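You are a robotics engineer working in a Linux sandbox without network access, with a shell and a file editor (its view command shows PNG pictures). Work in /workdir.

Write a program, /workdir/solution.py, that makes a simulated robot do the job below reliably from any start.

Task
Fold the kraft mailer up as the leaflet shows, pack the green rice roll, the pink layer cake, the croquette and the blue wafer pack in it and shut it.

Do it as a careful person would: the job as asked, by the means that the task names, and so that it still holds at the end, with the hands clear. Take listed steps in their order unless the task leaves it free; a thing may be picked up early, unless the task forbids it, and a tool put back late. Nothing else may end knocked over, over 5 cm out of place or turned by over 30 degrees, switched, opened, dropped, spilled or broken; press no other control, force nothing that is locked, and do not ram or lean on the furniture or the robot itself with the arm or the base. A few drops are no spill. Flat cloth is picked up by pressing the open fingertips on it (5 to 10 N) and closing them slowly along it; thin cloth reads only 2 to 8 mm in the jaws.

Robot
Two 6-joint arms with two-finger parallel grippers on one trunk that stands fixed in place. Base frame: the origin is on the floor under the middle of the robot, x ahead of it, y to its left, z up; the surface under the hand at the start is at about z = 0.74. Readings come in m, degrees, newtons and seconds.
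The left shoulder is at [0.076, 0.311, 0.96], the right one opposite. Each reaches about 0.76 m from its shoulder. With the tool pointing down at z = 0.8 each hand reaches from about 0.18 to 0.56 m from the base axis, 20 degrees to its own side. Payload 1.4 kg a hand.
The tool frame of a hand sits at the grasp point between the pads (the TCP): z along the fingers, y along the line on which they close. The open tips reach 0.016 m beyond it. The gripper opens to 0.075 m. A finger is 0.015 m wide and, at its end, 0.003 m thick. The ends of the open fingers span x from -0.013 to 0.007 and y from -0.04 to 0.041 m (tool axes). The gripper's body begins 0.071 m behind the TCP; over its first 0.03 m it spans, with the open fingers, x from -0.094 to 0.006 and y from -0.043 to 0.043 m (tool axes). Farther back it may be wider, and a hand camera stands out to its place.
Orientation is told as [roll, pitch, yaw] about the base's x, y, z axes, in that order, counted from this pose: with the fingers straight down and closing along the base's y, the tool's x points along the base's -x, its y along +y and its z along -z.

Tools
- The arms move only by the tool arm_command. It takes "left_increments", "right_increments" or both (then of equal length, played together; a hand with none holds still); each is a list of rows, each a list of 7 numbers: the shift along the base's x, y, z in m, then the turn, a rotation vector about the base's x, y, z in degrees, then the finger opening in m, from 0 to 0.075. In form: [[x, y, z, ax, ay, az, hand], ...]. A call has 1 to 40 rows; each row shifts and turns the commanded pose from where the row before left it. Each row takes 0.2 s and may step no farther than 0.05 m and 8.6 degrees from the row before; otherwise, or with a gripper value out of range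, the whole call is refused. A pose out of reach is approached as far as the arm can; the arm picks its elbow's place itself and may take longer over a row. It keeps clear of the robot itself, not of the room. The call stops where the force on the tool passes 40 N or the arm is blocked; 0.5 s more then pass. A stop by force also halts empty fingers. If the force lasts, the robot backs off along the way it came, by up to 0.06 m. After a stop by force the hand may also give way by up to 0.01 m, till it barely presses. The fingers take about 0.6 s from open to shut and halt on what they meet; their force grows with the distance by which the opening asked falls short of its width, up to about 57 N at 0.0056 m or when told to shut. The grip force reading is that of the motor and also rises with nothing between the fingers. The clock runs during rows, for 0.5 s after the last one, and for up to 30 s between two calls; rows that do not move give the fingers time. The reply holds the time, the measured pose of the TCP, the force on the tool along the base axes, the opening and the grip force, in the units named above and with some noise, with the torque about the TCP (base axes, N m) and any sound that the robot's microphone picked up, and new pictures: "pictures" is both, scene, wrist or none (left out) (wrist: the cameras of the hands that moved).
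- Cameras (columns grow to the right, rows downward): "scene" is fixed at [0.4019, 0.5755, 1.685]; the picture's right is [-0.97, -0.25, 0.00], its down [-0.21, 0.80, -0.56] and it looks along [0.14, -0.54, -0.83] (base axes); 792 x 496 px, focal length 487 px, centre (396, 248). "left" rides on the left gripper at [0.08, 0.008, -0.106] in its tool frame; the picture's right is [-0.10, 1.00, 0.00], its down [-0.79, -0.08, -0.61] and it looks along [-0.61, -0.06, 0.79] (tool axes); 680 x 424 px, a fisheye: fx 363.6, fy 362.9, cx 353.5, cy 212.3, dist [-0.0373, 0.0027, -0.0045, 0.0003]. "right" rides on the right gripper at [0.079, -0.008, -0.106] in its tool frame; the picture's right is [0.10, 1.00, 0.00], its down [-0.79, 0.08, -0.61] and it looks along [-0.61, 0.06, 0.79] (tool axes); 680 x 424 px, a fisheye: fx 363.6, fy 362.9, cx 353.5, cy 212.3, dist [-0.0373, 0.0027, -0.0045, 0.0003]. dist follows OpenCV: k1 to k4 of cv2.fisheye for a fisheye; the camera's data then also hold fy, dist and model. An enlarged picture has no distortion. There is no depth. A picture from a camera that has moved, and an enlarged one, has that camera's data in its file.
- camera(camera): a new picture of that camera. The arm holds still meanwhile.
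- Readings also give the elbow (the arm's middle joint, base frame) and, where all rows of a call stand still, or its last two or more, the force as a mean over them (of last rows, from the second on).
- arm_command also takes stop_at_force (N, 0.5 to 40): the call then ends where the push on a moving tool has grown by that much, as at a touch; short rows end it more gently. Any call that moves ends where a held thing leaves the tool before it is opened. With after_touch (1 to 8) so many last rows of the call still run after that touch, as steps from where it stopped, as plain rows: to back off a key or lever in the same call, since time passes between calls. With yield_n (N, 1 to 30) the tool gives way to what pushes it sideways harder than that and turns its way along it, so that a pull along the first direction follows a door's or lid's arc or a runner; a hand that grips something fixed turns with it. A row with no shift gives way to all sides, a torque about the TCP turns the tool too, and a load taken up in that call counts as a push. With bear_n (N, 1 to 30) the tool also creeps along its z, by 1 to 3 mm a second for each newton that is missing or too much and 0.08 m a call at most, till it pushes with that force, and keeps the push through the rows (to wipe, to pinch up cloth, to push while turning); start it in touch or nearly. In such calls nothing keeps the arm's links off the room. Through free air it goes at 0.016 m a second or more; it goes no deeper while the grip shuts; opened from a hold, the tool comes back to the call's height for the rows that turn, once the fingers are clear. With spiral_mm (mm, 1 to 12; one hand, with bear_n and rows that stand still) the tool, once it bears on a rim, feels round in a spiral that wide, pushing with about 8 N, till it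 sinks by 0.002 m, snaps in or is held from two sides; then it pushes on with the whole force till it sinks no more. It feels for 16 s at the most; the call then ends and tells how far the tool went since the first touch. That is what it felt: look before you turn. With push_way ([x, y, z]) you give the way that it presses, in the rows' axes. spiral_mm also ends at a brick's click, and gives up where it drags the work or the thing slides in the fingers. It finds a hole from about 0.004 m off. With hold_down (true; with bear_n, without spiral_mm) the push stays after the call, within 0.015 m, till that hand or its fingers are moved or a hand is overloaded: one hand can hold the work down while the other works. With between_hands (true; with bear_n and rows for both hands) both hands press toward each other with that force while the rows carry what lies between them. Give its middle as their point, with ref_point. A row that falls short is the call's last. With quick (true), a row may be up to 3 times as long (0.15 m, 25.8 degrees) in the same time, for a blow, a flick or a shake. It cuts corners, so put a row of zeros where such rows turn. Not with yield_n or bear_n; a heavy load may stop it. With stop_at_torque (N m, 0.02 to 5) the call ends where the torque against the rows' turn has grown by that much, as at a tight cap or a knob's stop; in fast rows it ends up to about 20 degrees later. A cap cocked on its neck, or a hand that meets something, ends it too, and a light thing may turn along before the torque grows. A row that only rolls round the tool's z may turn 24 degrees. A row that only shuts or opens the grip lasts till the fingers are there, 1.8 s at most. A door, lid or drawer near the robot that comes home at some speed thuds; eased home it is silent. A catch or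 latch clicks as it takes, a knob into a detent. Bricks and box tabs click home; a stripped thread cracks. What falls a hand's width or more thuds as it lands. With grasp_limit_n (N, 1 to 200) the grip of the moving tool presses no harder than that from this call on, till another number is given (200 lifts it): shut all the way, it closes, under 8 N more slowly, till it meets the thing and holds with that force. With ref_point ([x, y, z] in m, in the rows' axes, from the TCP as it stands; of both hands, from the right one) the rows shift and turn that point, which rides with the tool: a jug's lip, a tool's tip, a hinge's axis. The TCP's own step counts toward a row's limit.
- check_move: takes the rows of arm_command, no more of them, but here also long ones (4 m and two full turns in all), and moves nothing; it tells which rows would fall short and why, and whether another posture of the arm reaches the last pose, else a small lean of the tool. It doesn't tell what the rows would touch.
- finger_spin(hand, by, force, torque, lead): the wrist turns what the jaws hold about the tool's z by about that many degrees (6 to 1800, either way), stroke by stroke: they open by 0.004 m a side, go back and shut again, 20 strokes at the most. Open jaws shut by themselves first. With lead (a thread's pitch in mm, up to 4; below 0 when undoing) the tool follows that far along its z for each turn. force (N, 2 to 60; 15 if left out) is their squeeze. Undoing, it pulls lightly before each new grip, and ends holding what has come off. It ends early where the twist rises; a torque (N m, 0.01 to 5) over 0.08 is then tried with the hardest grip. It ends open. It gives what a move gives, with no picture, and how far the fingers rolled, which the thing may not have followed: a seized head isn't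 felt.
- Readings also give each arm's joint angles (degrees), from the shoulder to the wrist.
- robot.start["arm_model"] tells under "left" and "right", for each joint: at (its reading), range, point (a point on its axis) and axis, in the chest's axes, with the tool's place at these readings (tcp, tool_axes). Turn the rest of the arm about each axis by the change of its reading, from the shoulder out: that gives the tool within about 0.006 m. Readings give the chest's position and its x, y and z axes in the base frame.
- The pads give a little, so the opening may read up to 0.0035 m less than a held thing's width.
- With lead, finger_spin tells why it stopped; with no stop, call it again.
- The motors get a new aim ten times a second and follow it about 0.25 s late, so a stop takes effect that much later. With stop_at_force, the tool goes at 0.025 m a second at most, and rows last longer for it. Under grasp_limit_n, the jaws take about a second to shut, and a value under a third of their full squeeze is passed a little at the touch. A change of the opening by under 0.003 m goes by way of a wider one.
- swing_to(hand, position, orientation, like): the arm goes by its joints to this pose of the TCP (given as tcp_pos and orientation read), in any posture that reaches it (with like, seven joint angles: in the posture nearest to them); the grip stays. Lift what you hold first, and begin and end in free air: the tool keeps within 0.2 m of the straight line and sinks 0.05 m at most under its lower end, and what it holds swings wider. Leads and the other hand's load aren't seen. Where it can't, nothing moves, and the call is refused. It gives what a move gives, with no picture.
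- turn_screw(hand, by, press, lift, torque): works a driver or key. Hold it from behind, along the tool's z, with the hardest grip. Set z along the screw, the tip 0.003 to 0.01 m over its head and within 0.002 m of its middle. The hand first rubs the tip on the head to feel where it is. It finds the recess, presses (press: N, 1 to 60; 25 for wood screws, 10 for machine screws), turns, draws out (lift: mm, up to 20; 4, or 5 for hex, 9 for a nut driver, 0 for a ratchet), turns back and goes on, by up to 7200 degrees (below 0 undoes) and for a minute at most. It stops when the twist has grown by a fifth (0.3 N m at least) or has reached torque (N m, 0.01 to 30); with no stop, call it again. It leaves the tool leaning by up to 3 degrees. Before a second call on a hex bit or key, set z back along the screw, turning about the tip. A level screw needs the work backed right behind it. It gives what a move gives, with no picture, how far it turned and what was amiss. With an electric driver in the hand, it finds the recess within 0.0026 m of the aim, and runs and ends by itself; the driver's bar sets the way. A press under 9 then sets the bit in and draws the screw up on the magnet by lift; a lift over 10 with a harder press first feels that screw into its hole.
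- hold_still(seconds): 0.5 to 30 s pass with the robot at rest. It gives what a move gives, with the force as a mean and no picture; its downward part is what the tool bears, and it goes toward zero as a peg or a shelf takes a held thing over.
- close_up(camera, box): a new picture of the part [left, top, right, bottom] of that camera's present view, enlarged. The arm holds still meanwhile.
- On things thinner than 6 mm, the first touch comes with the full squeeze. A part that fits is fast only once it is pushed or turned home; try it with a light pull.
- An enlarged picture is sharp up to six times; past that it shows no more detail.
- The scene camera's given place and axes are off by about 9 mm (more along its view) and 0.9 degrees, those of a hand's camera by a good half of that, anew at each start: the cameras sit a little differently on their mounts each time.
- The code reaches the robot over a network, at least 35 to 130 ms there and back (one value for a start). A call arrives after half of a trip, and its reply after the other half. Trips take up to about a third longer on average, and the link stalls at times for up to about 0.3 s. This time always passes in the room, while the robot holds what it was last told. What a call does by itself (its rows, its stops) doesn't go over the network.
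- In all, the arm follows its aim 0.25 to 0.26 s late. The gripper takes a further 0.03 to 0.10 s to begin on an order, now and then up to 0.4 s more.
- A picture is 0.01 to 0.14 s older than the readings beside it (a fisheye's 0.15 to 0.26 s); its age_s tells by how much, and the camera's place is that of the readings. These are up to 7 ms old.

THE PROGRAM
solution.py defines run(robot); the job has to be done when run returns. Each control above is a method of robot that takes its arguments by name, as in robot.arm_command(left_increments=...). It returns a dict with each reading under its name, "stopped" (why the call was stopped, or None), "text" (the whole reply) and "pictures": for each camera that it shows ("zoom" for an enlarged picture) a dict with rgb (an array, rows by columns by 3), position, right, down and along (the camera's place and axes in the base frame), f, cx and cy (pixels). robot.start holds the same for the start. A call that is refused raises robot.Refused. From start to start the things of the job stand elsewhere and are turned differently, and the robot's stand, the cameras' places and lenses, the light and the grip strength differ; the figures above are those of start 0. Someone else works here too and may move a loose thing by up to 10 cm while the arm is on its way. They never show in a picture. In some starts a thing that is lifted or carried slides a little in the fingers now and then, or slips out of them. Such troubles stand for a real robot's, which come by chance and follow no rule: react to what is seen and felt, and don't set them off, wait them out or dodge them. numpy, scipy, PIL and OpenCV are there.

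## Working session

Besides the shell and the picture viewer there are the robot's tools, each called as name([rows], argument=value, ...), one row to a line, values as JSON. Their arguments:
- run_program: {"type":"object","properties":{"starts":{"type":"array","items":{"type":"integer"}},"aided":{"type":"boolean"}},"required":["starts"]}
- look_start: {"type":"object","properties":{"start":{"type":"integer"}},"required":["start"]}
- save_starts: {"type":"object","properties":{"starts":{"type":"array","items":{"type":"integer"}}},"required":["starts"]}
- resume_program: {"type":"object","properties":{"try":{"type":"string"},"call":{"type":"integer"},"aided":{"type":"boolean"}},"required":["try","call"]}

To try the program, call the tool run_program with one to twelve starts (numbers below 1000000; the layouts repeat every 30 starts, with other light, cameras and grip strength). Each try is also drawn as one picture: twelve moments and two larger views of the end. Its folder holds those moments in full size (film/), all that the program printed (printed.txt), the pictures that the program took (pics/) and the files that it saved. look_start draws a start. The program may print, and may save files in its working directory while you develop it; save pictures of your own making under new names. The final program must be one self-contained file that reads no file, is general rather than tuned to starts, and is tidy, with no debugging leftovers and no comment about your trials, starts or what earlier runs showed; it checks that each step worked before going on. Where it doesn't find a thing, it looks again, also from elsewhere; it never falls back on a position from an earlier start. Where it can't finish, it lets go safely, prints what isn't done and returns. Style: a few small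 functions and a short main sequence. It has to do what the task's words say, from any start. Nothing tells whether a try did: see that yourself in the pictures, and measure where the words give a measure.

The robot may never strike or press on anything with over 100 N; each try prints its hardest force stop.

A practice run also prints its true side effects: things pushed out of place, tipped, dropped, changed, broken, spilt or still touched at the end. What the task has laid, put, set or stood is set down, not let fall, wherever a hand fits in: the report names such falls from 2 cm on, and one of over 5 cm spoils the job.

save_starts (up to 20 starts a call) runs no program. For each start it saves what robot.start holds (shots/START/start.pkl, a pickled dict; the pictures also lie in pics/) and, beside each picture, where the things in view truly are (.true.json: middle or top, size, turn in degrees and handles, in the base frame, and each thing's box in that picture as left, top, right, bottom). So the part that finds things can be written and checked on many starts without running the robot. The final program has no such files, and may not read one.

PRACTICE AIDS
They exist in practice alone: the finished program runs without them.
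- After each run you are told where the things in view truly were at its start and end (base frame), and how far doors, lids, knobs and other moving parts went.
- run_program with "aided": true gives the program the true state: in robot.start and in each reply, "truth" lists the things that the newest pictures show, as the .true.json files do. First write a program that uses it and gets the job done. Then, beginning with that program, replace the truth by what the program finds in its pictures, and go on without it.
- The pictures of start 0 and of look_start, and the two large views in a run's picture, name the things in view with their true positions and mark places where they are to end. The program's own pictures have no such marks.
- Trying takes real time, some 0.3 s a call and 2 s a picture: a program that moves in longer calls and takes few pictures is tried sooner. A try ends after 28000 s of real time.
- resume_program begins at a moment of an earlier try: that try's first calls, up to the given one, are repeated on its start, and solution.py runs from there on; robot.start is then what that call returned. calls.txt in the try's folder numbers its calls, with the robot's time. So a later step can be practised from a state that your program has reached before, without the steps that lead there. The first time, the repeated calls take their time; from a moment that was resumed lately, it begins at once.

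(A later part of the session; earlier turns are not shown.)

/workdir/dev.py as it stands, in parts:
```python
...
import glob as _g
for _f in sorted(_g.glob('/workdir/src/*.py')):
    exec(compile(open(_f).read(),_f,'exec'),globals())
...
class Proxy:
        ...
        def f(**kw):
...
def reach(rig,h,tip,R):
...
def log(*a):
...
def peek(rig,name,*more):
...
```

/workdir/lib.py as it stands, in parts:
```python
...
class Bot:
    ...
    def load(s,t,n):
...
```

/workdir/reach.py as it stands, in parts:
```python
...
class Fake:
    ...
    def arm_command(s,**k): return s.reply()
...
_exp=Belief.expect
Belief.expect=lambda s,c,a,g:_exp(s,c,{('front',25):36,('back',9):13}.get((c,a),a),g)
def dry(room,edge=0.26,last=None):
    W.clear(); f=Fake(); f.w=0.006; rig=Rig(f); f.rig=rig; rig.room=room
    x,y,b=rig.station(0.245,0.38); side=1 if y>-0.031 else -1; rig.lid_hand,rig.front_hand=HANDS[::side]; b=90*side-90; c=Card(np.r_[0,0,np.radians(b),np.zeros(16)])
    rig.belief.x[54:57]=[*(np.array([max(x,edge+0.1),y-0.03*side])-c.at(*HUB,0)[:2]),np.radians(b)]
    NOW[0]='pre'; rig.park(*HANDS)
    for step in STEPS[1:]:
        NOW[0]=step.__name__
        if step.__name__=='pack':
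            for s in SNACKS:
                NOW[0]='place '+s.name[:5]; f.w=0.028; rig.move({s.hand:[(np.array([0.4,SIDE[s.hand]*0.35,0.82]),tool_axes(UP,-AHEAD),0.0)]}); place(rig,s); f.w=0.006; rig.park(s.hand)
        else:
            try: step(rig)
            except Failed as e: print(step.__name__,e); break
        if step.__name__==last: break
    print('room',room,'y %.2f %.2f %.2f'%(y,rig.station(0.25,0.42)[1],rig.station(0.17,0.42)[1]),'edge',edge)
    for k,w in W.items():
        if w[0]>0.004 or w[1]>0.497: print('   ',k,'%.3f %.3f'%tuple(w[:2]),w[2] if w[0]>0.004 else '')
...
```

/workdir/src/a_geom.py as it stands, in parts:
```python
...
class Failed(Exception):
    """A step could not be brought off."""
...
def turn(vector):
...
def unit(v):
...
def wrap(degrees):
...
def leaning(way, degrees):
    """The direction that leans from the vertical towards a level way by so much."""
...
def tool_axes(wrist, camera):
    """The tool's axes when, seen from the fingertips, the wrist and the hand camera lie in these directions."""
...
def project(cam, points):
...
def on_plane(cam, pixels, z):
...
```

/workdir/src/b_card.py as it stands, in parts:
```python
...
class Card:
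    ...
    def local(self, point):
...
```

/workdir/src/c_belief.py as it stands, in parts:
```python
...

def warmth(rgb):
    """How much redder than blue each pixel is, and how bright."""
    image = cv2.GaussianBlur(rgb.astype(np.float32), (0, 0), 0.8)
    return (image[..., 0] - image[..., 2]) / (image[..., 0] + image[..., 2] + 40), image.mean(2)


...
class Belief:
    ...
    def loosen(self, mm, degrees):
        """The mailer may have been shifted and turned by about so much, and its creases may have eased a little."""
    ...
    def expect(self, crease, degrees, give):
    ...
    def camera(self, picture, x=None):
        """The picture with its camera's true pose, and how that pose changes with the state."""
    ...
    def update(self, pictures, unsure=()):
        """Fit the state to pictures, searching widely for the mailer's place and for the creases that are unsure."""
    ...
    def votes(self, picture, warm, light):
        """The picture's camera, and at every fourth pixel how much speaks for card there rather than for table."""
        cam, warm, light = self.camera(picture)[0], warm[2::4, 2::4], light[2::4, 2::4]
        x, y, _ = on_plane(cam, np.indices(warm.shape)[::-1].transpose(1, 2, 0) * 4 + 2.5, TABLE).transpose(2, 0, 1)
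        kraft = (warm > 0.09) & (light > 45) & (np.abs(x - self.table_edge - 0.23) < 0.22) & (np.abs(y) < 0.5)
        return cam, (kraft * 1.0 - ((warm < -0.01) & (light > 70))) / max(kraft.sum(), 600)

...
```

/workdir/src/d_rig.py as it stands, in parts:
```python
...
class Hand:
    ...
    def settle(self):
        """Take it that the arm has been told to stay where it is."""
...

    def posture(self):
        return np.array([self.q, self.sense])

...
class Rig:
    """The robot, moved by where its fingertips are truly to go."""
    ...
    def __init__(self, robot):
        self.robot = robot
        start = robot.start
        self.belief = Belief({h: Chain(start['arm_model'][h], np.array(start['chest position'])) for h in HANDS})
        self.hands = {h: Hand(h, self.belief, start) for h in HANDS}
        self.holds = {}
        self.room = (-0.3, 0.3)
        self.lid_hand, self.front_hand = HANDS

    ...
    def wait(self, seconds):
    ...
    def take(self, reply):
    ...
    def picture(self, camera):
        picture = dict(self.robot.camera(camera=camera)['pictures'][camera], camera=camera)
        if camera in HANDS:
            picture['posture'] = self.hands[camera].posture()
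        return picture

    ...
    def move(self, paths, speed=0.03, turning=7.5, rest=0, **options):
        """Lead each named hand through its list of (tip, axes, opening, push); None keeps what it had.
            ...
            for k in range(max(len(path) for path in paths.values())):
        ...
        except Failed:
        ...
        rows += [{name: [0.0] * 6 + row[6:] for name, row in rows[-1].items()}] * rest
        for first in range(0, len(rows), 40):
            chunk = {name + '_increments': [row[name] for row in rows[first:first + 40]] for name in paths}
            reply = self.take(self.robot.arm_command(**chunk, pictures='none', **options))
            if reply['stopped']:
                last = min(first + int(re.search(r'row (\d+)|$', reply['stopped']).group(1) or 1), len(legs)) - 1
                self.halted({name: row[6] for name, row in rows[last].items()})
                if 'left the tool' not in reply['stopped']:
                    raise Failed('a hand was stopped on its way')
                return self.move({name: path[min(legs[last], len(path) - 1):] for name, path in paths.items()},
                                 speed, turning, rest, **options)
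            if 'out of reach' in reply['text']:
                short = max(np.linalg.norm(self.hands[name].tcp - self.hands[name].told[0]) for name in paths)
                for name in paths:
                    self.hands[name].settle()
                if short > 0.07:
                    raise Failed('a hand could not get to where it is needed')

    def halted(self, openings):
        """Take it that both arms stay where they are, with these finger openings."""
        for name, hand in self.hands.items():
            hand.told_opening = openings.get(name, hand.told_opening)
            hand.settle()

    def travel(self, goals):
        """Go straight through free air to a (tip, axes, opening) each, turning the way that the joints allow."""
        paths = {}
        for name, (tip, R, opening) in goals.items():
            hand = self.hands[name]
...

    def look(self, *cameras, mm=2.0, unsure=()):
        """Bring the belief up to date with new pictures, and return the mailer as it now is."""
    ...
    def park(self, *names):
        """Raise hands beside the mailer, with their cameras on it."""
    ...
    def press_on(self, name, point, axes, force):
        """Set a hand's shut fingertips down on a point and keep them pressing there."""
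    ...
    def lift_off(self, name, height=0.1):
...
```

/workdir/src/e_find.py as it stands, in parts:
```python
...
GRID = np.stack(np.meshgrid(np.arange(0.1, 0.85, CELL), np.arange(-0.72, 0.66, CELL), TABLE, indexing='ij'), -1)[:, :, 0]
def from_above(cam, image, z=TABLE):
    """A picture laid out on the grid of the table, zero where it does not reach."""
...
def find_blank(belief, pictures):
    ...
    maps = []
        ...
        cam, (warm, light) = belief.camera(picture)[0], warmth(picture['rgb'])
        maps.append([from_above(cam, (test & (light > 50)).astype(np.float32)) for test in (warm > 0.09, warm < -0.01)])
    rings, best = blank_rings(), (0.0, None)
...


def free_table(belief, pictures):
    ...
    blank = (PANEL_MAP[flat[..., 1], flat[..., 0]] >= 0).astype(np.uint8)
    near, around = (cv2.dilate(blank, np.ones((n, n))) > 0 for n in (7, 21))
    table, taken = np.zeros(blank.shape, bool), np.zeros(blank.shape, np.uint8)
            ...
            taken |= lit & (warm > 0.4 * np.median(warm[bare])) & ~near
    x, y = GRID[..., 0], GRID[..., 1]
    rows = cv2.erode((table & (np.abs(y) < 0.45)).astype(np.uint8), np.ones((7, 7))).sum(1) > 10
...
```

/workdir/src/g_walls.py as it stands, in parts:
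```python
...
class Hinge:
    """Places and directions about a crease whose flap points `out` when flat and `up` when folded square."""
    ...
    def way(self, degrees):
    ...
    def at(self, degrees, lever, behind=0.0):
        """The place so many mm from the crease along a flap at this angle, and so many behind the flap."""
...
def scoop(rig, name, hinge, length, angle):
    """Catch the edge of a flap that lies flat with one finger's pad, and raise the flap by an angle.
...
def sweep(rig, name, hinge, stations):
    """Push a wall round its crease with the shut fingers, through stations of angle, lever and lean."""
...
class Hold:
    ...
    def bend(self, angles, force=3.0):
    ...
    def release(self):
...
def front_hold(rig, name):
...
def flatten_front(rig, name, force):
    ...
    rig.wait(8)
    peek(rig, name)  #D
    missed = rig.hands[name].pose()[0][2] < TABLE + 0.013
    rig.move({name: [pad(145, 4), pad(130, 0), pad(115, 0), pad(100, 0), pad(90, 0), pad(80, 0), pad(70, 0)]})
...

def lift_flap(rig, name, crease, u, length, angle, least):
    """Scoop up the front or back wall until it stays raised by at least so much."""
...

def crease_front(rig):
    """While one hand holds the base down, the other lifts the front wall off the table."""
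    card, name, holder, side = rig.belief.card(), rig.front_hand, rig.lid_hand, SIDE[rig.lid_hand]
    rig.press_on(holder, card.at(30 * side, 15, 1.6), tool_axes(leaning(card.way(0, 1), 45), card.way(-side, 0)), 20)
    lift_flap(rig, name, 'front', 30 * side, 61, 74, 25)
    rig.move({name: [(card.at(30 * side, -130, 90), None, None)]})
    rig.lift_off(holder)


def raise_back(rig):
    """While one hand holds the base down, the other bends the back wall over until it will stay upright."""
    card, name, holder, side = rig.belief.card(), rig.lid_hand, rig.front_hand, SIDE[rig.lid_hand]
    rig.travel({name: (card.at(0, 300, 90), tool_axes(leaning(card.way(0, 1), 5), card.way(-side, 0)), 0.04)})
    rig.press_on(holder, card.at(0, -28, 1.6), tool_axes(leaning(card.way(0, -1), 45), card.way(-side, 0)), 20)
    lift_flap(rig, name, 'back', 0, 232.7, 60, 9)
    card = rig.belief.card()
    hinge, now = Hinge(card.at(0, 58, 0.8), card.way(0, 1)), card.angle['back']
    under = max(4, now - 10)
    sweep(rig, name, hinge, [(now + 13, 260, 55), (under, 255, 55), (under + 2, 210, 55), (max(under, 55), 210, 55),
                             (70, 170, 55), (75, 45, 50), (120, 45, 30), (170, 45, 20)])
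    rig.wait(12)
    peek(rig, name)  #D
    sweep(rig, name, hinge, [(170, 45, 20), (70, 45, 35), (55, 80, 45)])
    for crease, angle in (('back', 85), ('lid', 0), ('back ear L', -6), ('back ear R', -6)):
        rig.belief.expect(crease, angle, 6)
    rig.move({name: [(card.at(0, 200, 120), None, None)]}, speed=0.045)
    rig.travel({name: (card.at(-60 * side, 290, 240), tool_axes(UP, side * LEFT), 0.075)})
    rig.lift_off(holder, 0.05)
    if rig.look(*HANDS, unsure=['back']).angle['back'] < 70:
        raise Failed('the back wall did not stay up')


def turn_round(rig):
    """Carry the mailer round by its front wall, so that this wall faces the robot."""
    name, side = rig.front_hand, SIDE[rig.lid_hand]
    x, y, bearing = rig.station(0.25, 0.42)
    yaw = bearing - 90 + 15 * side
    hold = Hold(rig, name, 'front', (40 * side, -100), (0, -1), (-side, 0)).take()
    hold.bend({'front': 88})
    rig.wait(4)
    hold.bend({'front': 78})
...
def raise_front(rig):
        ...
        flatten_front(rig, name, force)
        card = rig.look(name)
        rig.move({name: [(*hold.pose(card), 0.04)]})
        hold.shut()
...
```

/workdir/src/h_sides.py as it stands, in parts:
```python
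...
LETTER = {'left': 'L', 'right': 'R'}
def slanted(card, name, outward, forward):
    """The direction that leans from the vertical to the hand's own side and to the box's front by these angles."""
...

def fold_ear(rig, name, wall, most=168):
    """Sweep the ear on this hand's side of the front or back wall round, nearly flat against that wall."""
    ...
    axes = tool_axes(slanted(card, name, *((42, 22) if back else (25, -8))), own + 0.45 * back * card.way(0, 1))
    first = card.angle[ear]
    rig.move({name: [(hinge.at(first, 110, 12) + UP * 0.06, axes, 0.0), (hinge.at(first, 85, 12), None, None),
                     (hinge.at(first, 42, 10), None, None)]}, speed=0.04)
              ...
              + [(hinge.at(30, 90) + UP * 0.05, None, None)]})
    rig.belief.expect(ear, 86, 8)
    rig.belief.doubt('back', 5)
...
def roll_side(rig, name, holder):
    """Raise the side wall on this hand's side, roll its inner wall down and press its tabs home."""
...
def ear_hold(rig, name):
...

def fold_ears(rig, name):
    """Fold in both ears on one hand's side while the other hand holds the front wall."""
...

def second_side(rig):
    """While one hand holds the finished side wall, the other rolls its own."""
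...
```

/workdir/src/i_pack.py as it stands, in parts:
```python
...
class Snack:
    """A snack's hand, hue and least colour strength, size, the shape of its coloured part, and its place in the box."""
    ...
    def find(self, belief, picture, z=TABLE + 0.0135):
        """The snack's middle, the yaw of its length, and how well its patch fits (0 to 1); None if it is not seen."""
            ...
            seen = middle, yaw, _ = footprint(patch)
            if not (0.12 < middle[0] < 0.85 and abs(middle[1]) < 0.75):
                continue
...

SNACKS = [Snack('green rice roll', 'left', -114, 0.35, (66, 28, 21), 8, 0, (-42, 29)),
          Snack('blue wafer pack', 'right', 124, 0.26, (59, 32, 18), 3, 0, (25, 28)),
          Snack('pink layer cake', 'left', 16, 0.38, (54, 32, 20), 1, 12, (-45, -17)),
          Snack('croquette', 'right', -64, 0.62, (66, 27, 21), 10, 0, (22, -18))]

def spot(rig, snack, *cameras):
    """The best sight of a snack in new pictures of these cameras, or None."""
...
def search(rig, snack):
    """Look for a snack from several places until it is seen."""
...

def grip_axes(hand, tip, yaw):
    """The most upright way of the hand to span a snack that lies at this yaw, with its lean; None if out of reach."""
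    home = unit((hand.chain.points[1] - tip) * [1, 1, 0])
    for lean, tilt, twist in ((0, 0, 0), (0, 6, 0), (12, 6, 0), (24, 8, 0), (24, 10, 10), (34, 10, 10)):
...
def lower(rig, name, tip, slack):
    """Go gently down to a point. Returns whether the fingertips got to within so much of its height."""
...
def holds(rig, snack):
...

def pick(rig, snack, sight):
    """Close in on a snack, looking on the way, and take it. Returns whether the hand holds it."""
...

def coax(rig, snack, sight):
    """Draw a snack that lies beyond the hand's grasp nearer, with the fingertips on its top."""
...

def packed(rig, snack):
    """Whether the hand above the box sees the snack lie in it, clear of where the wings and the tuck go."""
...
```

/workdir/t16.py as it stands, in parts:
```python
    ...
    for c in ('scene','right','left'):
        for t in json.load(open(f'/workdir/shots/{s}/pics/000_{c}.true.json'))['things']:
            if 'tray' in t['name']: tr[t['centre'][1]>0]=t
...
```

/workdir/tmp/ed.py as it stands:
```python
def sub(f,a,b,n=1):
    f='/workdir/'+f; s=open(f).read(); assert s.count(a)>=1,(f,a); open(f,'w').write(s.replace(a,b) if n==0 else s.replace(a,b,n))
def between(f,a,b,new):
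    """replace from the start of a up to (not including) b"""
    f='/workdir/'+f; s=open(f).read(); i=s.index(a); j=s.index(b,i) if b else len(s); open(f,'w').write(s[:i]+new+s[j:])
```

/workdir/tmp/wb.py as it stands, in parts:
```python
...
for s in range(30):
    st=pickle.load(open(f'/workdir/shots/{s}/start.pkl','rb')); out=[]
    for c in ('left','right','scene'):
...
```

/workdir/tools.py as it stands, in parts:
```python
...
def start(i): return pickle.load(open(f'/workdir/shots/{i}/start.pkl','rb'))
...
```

```bash
cd /workdir; cp -r src tmp/src_079; cat > tmp/e1.py <<'E'
from ed import *
# white balance
sub('src/c_belief.py','''def warmth(rgb):''','''def white_balance(picture):
    """Gains for red, green and blue that give the light blue table a set colour in this camera's pictures."""
    rgb = cv2.blur(picture['rgb'].astype(np.float32), (5, 5))
    x, y, _ = on_plane(picture, np.indices(rgb.shape[:2])[::-1].transpose(1, 2, 0) + 0.5, TABLE).transpose(2, 0, 1)
    colours = rgb[(np.abs(x - 0.5) < 0.2) & (np.abs(y) < 0.6)]
    colours = colours[colours.mean(1) > 0.6 * np.percentile(colours.mean(1), 75)]
    ranked = colours[np.argsort(colours[:, 2] / colours[:, 0])]
    return np.array([133, 151, 166]) / np.median(ranked[int(0.75 * len(ranked)):int(0.92 * len(ranked))], 0)


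def warmth(rgb):''')
sub('src/c_belief.py','((warm < -0.01) & (light > 70))) / max','((warm < -0.05) & (light > 70))) / max')
sub('src/e_find.py','(warm > 0.09, warm < -0.01)','(warm > 0.09, warm < -0.05)')
between('src/e_find.py',"    near, around =","    x, y = GRID[..., 0]",'''    near = cv2.dilate(blank, np.ones((7, 7))) > 0
    table, taken = np.zeros(blank.shape, bool), np.zeros(blank.shape, np.uint8)
    for picture in pictures:
        warm, light = (from_above(belief.camera(picture)[0], image) for image in warmth(picture['rgb']))
        table |= (light > 95) & (warm < -0.06)
        taken |= (light > 95) & (warm > -0.04) & ~near
''')
sub('src/d_rig.py',"        self.holds = {}\n","        self.gains = {camera: white_balance(picture) for camera, picture in start['pictures'].items()}\n        self.holds = {}\n")
sub('src/d_rig.py',"        if camera in HANDS:\n            picture['posture']","        picture['rgb'] = np.clip(picture['rgb'] * self.gains[camera] + 0.5, 0, 255).astype(np.uint8)\n        if camera in HANDS:\n            picture['posture']")
# resync after a row that falls short
between('src/d_rig.py',"        for first in range(0, len(rows), 40):","    def travel(",'''        for first in range(0, len(rows), 40):
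            chunk = {name + '_increments': [row[name] for row in rows[first:first + 40]] for name in paths}
            reply = self.take(self.robot.arm_command(**chunk, pictures='none', **options))
            short = re.findall(r'(left|right) hand out of reach.*?row (\\d+).*?short by ([\\d.]+) m and ([\\d.]+)', reply['text'])
            if not reply['stopped'] and not short:
                continue
            last = first + int(re.search(r'row (\\d+)|$', reply['stopped'] or 'row ' + short[0][1]).group(1) or 1) - 1
            leg = legs[min(last, len(legs) - 1)]
            for name in paths:
                self.hands[name].told_opening = rows[last][name][6]
            if reply['stopped']:
                for hand in self.hands.values():
                    hand.settle()
                if 'left the tool' not in reply['stopped']:
                    raise Failed('a hand was stopped on its way')
            else:
                leg, lost = leg + 1, {name: (float(m), float(degrees)) for name, _, m, degrees in short}
                off = max(self.hands[name].take_back([row[name] for row in rows[last:]], *lost.get(name, (0, 0)))
                          for name in paths)
                if leg > legs[-1]:
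                    if off > 0.035:
                        raise Failed('a hand could not get to where it is needed')
                    return
            return self.move({name: path[min(leg, len(path) - 1):] for name, path in paths.items()},
                             speed, turning, rest, **options)

''')
sub('src/d_rig.py','''    def posture(self):''','''    def take_back(self, rows, metres, degrees):
        """The first of these last rows fell short by so much and the others were not played. Returns the way lost."""
        goal, (p, R) = self.told[0], self.told
        for row in np.array(rows)[:0:-1]:
            p, R = p - row[:3], turn(-np.radians(row[3:6])) @ R
        self.settle()
        self.told = p - metres * unit(rows[0][:3]), turn(-np.radians(degrees) * unit(rows[0][3:6])) @ R
        return np.linalg.norm(goal - self.told[0])

    def posture(self):''')
E
cd tmp && python3 e1.py; cd ..; cat > tmp/hue.py <<'E'
import sys,json,glob; sys.path.insert(0,'/workdir')
from dev import *
S={}
for s in range(30):
    st=pickle.load(open(f'/workdir/shots/{s}/start.pkl','rb'))
    class F: start=st
    rig=Rig(F)
    for c in ('left','right','scene'):
        p=dict(st['pictures'][c],camera=c); p['rgb']=np.clip(p['rgb']*rig.gains[c]+0.5,0,255).astype(np.uint8)
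        if c in HANDS: p['posture']=rig.hands[c].posture()
        d=json.load(open(f'/workdir/shots/{s}/pics/000_{c}.true.json')); d=d if isinstance(d,list) else d.get('things',d)
        T={t['name']:t for t in d}
        for sn in SNACKS:
            t=T.get(sn.name); f=sn.find(rig.belief,p)
            err=np.linalg.norm(f[0][:2]-t['centre'][:2]) if f and t else None
            key='ok' if err is not None and err<0.06 else 'miss' if t and not f else 'none' if not t and not f else 'FALSE'
            S.setdefault((sn.name,c[0]),{}).setdefault(key,[]).append(s)
            if key=='FALSE': print(s,c,sn.name,f and (f[0].round(2)*100,round(f[2],2)),t and t['centre'])
            if key=='ok':
                lg=np.log(p['rgb'].astype(np.float32)+8); col=(lg[...,0]-lg[...,1])+1j*(lg[...,2]-lg[...,1])
                x,y=project(rig.belief.camera(p)[0],f[0]).astype(int); z=col[max(y-6,0):y+7,max(x-6,0):x+7].ravel()*np.exp(-1j*np.radians(sn.hue)); z=z[z.real>sn.strength]
                if len(z)>5: S.setdefault((sn.name,'hue'),[]).append((sn.hue+np.degrees(np.angle(np.median(z.real)+1j*np.median(z.imag))),np.median(abs(z)),f[2]))
for k,v in S.items(): print(k,{a:(len(b) if a!='miss' else b) for a,b in v.items()} if isinstance(v,dict) else np.percentile(v,[2,50,98],axis=0).T.round(2).tolist())
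E
python3 tmp/hue.py
```

```text
2 left blue wafer pack (array([ 70., -43.,  75.]), np.float64(0.35)) [0.574, -0.336, 0.753]
6 right green rice roll (array([44., 46., 75.]), np.float64(0.86)) [0.466, 0.374, 0.754]
6 right pink layer cake (array([53., 45., 75.]), np.float64(0.92)) [0.545, 0.362, 0.754]
7 right green rice roll (array([45., 43., 75.]), np.float64(0.53)) [0.46, 0.498, 0.754]
8 left croquette (array([ 56., -64.,  75.]), np.float64(0.75)) [0.525, -0.572, 0.754]
9 right green rice roll (array([52., 47., 75.]), np.float64(0.94)) [0.462, 0.4, 0.754]
9 right pink layer cake (array([53., 57., 75.]), np.float64(0.92)) [0.465, 0.48, 0.754]
10 left blue wafer pack (array([ 42., -36.,  75.]), np.float64(0.49)) [0.482, -0.385, 0.753]
10 left croquette (array([ 38., -43.,  75.]), np.float64(0.62)) [0.436, -0.45, 0.754]
10 right green rice roll (array([47., 49., 75.]), np.float64(0.81)) [0.443, 0.435, 0.754]
11 right green rice roll (array([49., 56., 75.]), np.float64(0.84)) [0.494, 0.461, 0.754]
11 right pink layer cake (array([47., 46., 75.]), np.float64(0.85)) [0.475, 0.384, 0.754]
12 left croquette (array([ 56., -29.,  75.]), np.float64(0.5)) [0.584, -0.351, 0.754]
15 left croquette (array([ 44., -41.,  75.]), np.float64(0.93)) [0.41, -0.343, 0.754]
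18 right green rice roll (array([42., 56., 75.]), np.float64(0.79)) [0.422, 0.463, 0.754]
18 right pink layer cake (array([43., 47., 75.]), np.float64(0.97)) [0.433, 0.384, 0.754]
20 left blue wafer pack (array([ 58., -51.,  75.]), np.float64(0.39)) [0.515, -0.494, 0.753]
20 left croquette (array([ 61., -45.,  75.]), np.float64(0.88)) [0.556, -0.425, 0.754]
21 left croquette (array([ 63., -28.,  75.]), np.float64(0.47)) [0.7, -0.339, 0.754]
24 left blue wafer pack (array([ 39., -39.,  75.]), np.float64(0.45)) [0.44, -0.431, 0.753]
24 left croquette (array([ 42., -47.,  75.]), np.float64(0.66)) [0.478, -0.501, 0.754]
28 left blue wafer pack (array([ 47., -27.,  75.]), np.float64(0.4)) [0.497, -0.348, 0.753]
28 left croquette (array([ 45., -21.,  75.]), np.float64(0.61)) [0.466, -0.275, 0.754]
('green rice roll', 'l') {'miss': [0, 5, 25, 26], 'ok': 26}
('blue wafer pack', 'l') {'miss': [0, 4, 5, 6, 7, 12, 13, 15, 16, 17, 19, 21, 23, 25, 26, 27], 'ok': 9, 'FALSE': 5}
('pink layer cake', 'l') {'ok': 27, 'miss': [5, 19, 25]}
('pink layer cake', 'hue') [[12.87, 15.59, 19.18], [0.47, 0.66, 0.73], [0.48, 0.78, 0.88]]
('croquette', 'l') {'miss': [0, 1, 2, 5, 7, 11, 13, 16, 17, 18, 19, 25, 26, 27], 'ok': 8, 'FALSE': 8}
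('green rice roll', 'r') {'ok': 13, 'miss': [2, 4, 8, 12, 14, 21, 22, 23, 27, 28, 29], 'FALSE': 6}
('green rice roll', 'hue') [[-116.18, -114.08, -112.55], [0.59, 0.69, 0.8], [0.42, 0.86, 0.96]]
('blue wafer pack', 'r') {'ok': 28, 'miss': [2, 22]}
('blue wafer pack', 'hue') [[119.47, 122.95, 129.78], [0.42, 0.5, 0.63], [0.4, 0.67, 0.91]]
('pink layer cake', 'r') {'ok': 11, 'miss': [1, 2, 4, 7, 8, 12, 14, 21, 22, 23, 24, 25, 27, 28, 29], 'FALSE': 4}
('croquette', 'r') {'ok': 28, 'miss': [19, 26]}
('croquette', 'hue') [[-66.2, -63.64, -60.95], [0.77, 0.83, 0.89], [0.47, 0.81, 0.96]]
('green rice roll', 's') {'ok': 23, 'miss': [7, 8, 13, 23, 24, 25, 27]}
('blue wafer pack', 's') {'ok': 26, 'miss': [11, 12, 14, 17]}
('pink layer cake', 's') {'ok': 22, 'miss': [5, 7, 8, 9, 13, 19, 24, 25]}
('croquette', 's') {'ok': 27, 'miss': [11, 14, 29]}
```

```bash
cd /workdir; cat > tmp/e2.py <<'E'
from ed import *
between('src/g_walls.py','def lift_flap(','def turn_round(','''def crease_front(rig):
    """While one hand holds the base down, the other lifts the front wall off the table."""
    card, name, holder, side = rig.belief.card(), rig.front_hand, rig.lid_hand, SIDE[rig.lid_hand]
    rig.press_on(holder, card.at(30 * side, 15, 1.6), tool_axes(leaning(card.way(0, 1), 45), card.way(-side, 0)), 20)
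    card = rig.look(name)
    for _ in range(4):
        if card.angle['front'] < 25:
            scoop(rig, name, Hinge(card.at(30 * side, -58, 0.8), card.way(0, -1)), 61, 74)
            rig.belief.expect('front', 25, 12)
            card = rig.look(name, unsure=['front'])
    if card.angle['front'] < 25:
        raise Failed('the front wall could not be lifted off the table')
    rig.move({name: [(card.at(30 * side, -130, 90), None, None)]})
    rig.lift_off(holder)
    rig.belief.expect('front', card.angle['front'] - 6, 5)


def get_under_lid(rig):
    """One hand presses the front wall down, which tips the blank up, and the other slides its fingers under the lid."""
    card, name, tipper, side = rig.belief.card(), rig.lid_hand, rig.front_hand, SIDE[rig.lid_hand]
    axes = tool_axes(leaning(card.way(0, -1), 15), card.way(-side, 0))
    rig.travel({name: (card.at(0, 330, 90), tool_axes(leaning(card.way(0, 1), 55), card.way(-side, 0)), 0.0),
                tipper: (card.at(0, -80, 90), axes, 0.0)})
    card = rig.look(*HANDS, mm=4)
    front, back = (Hinge(card.at(0, v * 58, 0.8), card.way(0, v)) for v in (-1, 1))
    under, flat = max(4, card.angle['back'] - 12), card.angle['back'] < 16
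    arc = [(front.at(angle, 42, -1), None, None) for angle in np.linspace(card.angle['front'] + 20, 0, 8)]
    sweep(rig, name, back, [(under + 12, 275, 55), (under, 265, 55)])
    if flat:
        rig.move({tipper: arc + [(None, None, None, -2 * UP)]}, speed=0.02)
    peek(rig, tipper)  #D
    sweep(rig, name, back, [(under, 265, 55), (under, 205, 55)])
    if flat:
        rig.move({tipper: arc[::-1] + [(card.at(0, -70, 90), None, None)]}, speed=0.02)
    return under


def raise_back(rig):
    """While one hand holds the base down, the other bends the back wall over until it will stay upright."""
    name, holder, side = rig.lid_hand, rig.front_hand, SIDE[rig.lid_hand]
    under, card = get_under_lid(rig), rig.belief.card()
    rig.press_on(holder, card.at(0, -28, 1.6), tool_axes(leaning(card.way(0, -1), 45), card.way(-side, 0)), 20)
    rig.belief.expect('back', under + 4, 4)
    card = rig.look(*HANDS, mm=5)
    hinge = Hinge(card.at(0, 58, 0.8), card.way(0, 1))
    sweep(rig, name, hinge, [(under, 205, 55), (max(under, 55), 210, 55), (70, 170, 55), (75, 45, 50), (120, 45, 30),
                             (153, 45, 22)])
    rig.wait(15)
    peek(rig, name)  #D
    sweep(rig, name, hinge, [(153, 45, 22), (70, 45, 35), (55, 80, 45)])
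    for crease, angle in (('back', 82), ('lid', 0), ('back ear L', -6), ('back ear R', -6)):
        rig.belief.expect(crease, angle, 6)
    rig.move({name: [(card.at(0, 200, 120), None, None)]}, speed=0.045)
    rig.travel({name: (card.at(-60 * side, 290, 240), tool_axes(UP, side * LEFT), 0.075)})
    rig.lift_off(holder, 0.05)
    if rig.look(*HANDS, unsure=['back']).angle['back'] < 68:
        raise Failed('the back wall did not stay up')


''')
sub('src/g_walls.py',"        card = rig.look(name)\n        rig.move({name: [(*hold.pose(card), 0.04)]})","        card = rig.look(name, unsure=['front'])\n        rig.move({name: [(*hold.pose(card), 0.04)]})")
# ears
sub('src/h_sides.py',"def fold_ear(rig, name, wall, most=168):","def fold_ear(rig, name, wall, most=172):")
sub('src/h_sides.py',"    first = card.angle[ear]\n","    first = min(card.angle[ear], 60) - 6\n")
sub('src/h_sides.py',"    peek(rig, name)  #D\n    rig.move({name: [(hinge.at(a, 40, 5), None, None) for a in range(most","    rig.wait(5 if back else 1.5)\n    peek(rig, name)  #D\n    rig.move({name: [(hinge.at(a, 40, 5), None, None) for a in range(most")
sub('src/h_sides.py',"rig.belief.expect(ear, 86, 8)","rig.belief.expect(ear, 90, 8)")
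between('src/h_sides.py','def fold_ears(','def second_side(','''def open_ears(card, name):
    return [wall for wall in ('back', 'front') if card.angle[f'{wall} ear {LETTER[name]}'] < 72]


def fold_ears(rig, name):
    """Fold in both ears on one hand's side while the other hand holds the front wall."""
    card = rig.look(name, unsure=['back'])
    for _ in range(5):
        if open_ears(card, name):
            wall = open_ears(card, name)[0]
            fold_ear(rig, name, wall)
            card = rig.look(name, unsure=[f'{wall} ear {LETTER[name]}', 'back'])
    if open_ears(card, name):
        raise Failed(f'the {name} ears did not stay folded')


def first_ears(rig):
    name = rig.front_hand
    if open_ears(rig.belief.card(), name):
        hold = front_hold(rig, rig.lid_hand).take()
        fold_ears(rig, name)
        hold.release()
        rig.belief.expect('front', 92, 4)
        rig.park(*HANDS)
    if open_ears(rig.look(*HANDS, unsure=['back', 'back ear ' + LETTER[name], 'front ear ' + LETTER[name]]), name):
        raise Failed(f'the {name} ears did not stay folded')


def second_ears(rig):
    front_hold(rig, rig.front_hand).take().bend({'front': 90})
    fold_ears(rig, rig.lid_hand)


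def first_side(rig):
    """While one hand holds the back wall upright by its ear, the other rolls its side wall."""
    name = rig.front_hand
    if any(open_ears(rig.belief.card(), hand) for hand in HANDS):
        first_ears(rig)
        second_ears(rig)
    front = front_hold(rig, name).take()
    hold = ear_hold(rig, rig.lid_hand).take()
    hold.bend({'back': 90, hold.panel: 90}, force=8)
    front.release()
    rig.belief.expect('front', 92, 4)
    rig.park(name)
    if rig.look(name, unsure=['back']).angle['back'] < 82:
        raise Failed('the back wall could not be held upright')
    roll_side(rig, name, hold)
    hold.release()
    rig.belief.expect('back', 89, 2)
    rig.park(hold.name)


''')
# packing
sub('src/i_pack.py',"abs(middle[1]) < 0.75","abs(middle[1]) < 0.7")
between('src/i_pack.py','SNACKS = [','def spot(','''SNACKS = [Snack('green rice roll', 'left', -114, 0.35, (66, 28, 21), 8, 0, (-44, 34)),
          Snack('pink layer cake', 'left', 16, 0.38, (54, 32, 20), 1, 12, (-46, -23)),
          Snack('croquette', 'right', -64, 0.62, (66, 27, 21), 10, 0, (22, -23)),
          Snack('blue wafer pack', 'right', 124, 0.26, (61, 32, 18), 3, 0, (26, 34))]


''')
between('src/i_pack.py','def pick(','def coax(','''def pick(rig, snack, sight, spare):
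    """Close in on a snack, looking on the way, and take it with fingers this much wider. Returns whether it is held."""
    name, height = snack.hand, 0.06
    for _ in range(6):
        tip = sight[0] * [1, 1, 0] + UP * (TABLE + 0.007)
        axes = grip_axes(rig.hands[name], sight)
        if axes is None:
            return False
        rig.travel({name: (tip + UP * height, axes, snack.size[1] + spare)})
        before, sight = sight, spot(rig, snack, name)
        log('pick', snack.name, height, sight and (sight[0] * 1000, round(sight[1]), round(sight[2], 2)), rig.robot.seen.get(snack.name, {}).get('centre'), rig.robot.seen.get(snack.name, {}).get('yaw'))  #D
        if not sight:
            return False
        if np.linalg.norm(sight[0] - before[0]) > 0.009 or abs(wrap(2 * (sight[1] - before[1]))) > 16:
            rig.move({name: [(tip + UP * 0.06, None, None)]})
            height = 0.06
        elif height > 0.03:
            height = 0.026
        else:
            tip[:2] = sight[0][:2]
            if lower(rig, name, tip, 0.009):
                rig.move({name: [(None, None, 0.0)]}, grasp_limit_n=14, rest=2)
            rig.move({name: [(tip + UP * 0.05, None, None)]}, speed=0.012)
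            return holds(rig, snack)
    return False


def set_down(rig, snack, tip):
    """Lower a held snack until it lies, open the fingers a little and draw them out along their length."""
    name, hand = snack.hand, rig.hands[snack.hand]
    lower(rig, name, tip, 1.0)
    rig.move({name: [(None, None, hand.opening + more) for more in (0.0, 0.004, 0.008)]}, grasp_limit_n=200, rest=1)
    rig.move({name: [(tip - 0.04 * hand.aim[1][:, 2], None, None)]}, speed=0.02)


def place(rig, snack):
    """Carry a snack into the box, where there is most room, then over to its place, and set it down there."""
    name, hand, belief, (u, v) = snack.hand, rig.hands[snack.hand], rig.belief, snack.slot
    lean, forward = min(np.degrees(np.arcsin(-hand.aim[1][2, 0])), 22), 21 if v > 0 else -5

    def pose(u, v, z):
        card = belief.card()
        return card.at(u, v, z), tool_axes(slanted(card, name, lean, forward), card.way(-SIDE[name], 0)), None

    rig.travel({name: pose(-SIDE[name] * 200, -20, 95)})
    for _ in range(4):
        if not holds(rig, snack):
            return
        rig.move({name: [pose(u, -18, 95)]})
        picture = rig.picture(name)
        belief.loosen(8, 4)
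        belief.update([picture])
        tip = hand.pose()[0]
        sight = snack.find(belief, picture, tip[2] + 0.0065)
        off = np.clip(1000 * (sight[0] - tip) @ belief.card().axes[:, 0] - 4 * SIDE[name], -20, 20) if sight else 0.0
        log('held', snack.name, round(hand.opening, 4), sight and (belief.card().local(sight[0]) - belief.card().local(tip), round(sight[1]), round(sight[2], 2)))  #D
        way_in = np.sign(u) * 44 - off, min(v, 16)
        rig.move({name: [pose(*way_in, 80)]})
        if all(lower(rig, name, pose(*way_in, z)[0], 0.008) for z in (46, 19)):
            rig.move({name: [pose(u - off, v, 19)]}, speed=0.008)
            set_down(rig, snack, pose(u - off, v, 3 + abs(forward) / 4)[0])
            rig.move({name: [pose(u, -18, 100)]})
            return
    rig.move({name: [pose(u, -18, 95), pose(-SIDE[name] * 190, -20, 95), pose(-SIDE[name] * 190, -20, 25)]})
    set_down(rig, snack, pose(-SIDE[name] * 190, -20, 6)[0])


''')
sub('src/i_pack.py','''def grip_axes(hand, tip, yaw):
    """The most upright way of the hand to span a snack that lies at this yaw, with its lean; None if out of reach."""
''','''def grip_axes(hand, sight):
    """The most upright way of the hand to span a snack that lies so; None if it is out of reach."""
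    tip, yaw = sight[0] - UP * 0.0065, sight[1]
''')
between('src/i_pack.py','def packed(',None,'''def in_box(rig, sight):
    return bool(sight) and (np.abs(rig.belief.card().local(sight[0])[:2]) < [88, 58]).all()


def pack_one(rig, snack, tries):
    """Make one try at packing a snack. Returns whether it is then seen to lie in the box."""
    sight = search(rig, snack)
    for _ in range(4 * (tries > 0)):
        if not in_box(rig, sight) and grip_axes(rig.hands[snack.hand], sight) is None:
            coax(rig, snack, sight)
            sight = search(rig, snack)
    if not in_box(rig, sight) and pick(rig, snack, sight, (0.03, 0.03, 0.013)[tries % 3]):
        place(rig, snack)
        picture = rig.picture(snack.hand)
        rig.belief.loosen(5, 3)
        rig.belief.update([picture])
        sight = snack.find(rig.belief, picture, TABLE + 0.012)
        log('packed', snack.name, sight and (rig.belief.card().local(sight[0]), round(sight[1]), round(sight[2], 2)))  #D
    rig.move({snack.hand: [(rig.hands[snack.hand].aim[0] * [1, 1, 0] + UP * 0.86, None, None)]})
    rig.park(snack.hand)
    return in_box(rig, sight)


def pack(rig):
    """Pack the snacks in turn; one that is far off or will not come waits until the others are in."""
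    for tries in range(6):
        for snack in SNACKS:
            if snack.name not in rig.packed and pack_one(rig, snack, tries):
                rig.packed.add(snack.name)
    for snack in SNACKS:
        if snack.name not in rig.packed:
            raise Failed(f'the {snack.name} could not be packed')
''')
sub('src/d_rig.py',"        self.holds = {}\n","        self.holds, self.packed = {}, set()\n")
E
cd tmp && python3 e2.py; cd ..; sed -i "s/('front',25):36,('back',9):13/('front',25):42/" reach.py; sed -i 's/rig.move({s.hand:\[(np.array(\[0.4,SIDE\[s.hand\]\*0.35,0.82\]),tool_axes(UP,-AHEAD),0.0)\]})/rig.move({s.hand:[(np.array([0.4,SIDE[s.hand]*0.35,0.82]),tool_axes(UP,-AHEAD),0.0)]})/' reach.py; python3 reach.py "[(-0.3,0.3,0.26),(-0.28,0.29,0.31),(-0.4,0.1,0.2),(-0.2,0.35,0.17),(-0.4,0.12,0.3)]"
```

```text
room (-0.3, 0.3) y 0.00 0.00 0.00 edge 0.26
    ('place croqu', 'r') 0.000 0.501 
room (-0.28, 0.29) y 0.00 0.00 0.00 edge 0.31
    ('place croqu', 'r') 0.000 0.501 
room (-0.4, 0.1) y -0.14 -0.15 -0.07 edge 0.2
    ('second_ears', 'r') 0.034 0.360 [-24, 19, 127, 20, 47, -118]
    ('place pink ', 'l') 0.000 0.505 
    ('right_wing', 'r') 0.006 0.480 [-4, 46, 57, 88, 61, 0]
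room (-0.2, 0.35) y 0.04 0.05 0.00 edge 0.17
    ('place croqu', 'r') 0.000 0.501 
room (-0.4, 0.12) y -0.12 -0.13 -0.05 edge 0.3
    ('raise_back', 'r') 0.008 0.466 [-30, 61, 65, 88, 45, -45]
    ('second_ears', 'r') 0.024 0.358 [-20, 20, 126, 18, 48, -118]
```

```bash
cd /workdir; cat > tmp/e3.py <<'E'
from ed import *
sub('src/i_pack.py',"    rig.move({snack.hand: [(rig.hands[snack.hand].aim[0] * [1, 1, 0] + UP * 0.86, None, None)]})\n","    rig.move({snack.hand: [(np.maximum(rig.hands[snack.hand].aim[0], [0, -1, 0.86]), None, None)]})\n")
E
cd tmp; python3 e3.py; cd ..; cat solution.py; cat > ov.sh <<'E'
#!/bin/bash
for f in /workdir/runs/$1*/log.txt; do echo $(basename $(dirname $f)) $(grep -E '^==' $f | tail -1) ; grep -E '^RETRY|^FAILED|Error' $f | cut -c1-120 | uniq -c | sed 's/^/   /'; done
E
chmod +x ov.sh
```

```text
import sys; sys.path.insert(0,'/workdir')
from dev import *
def run(robot): whole(robot)
```

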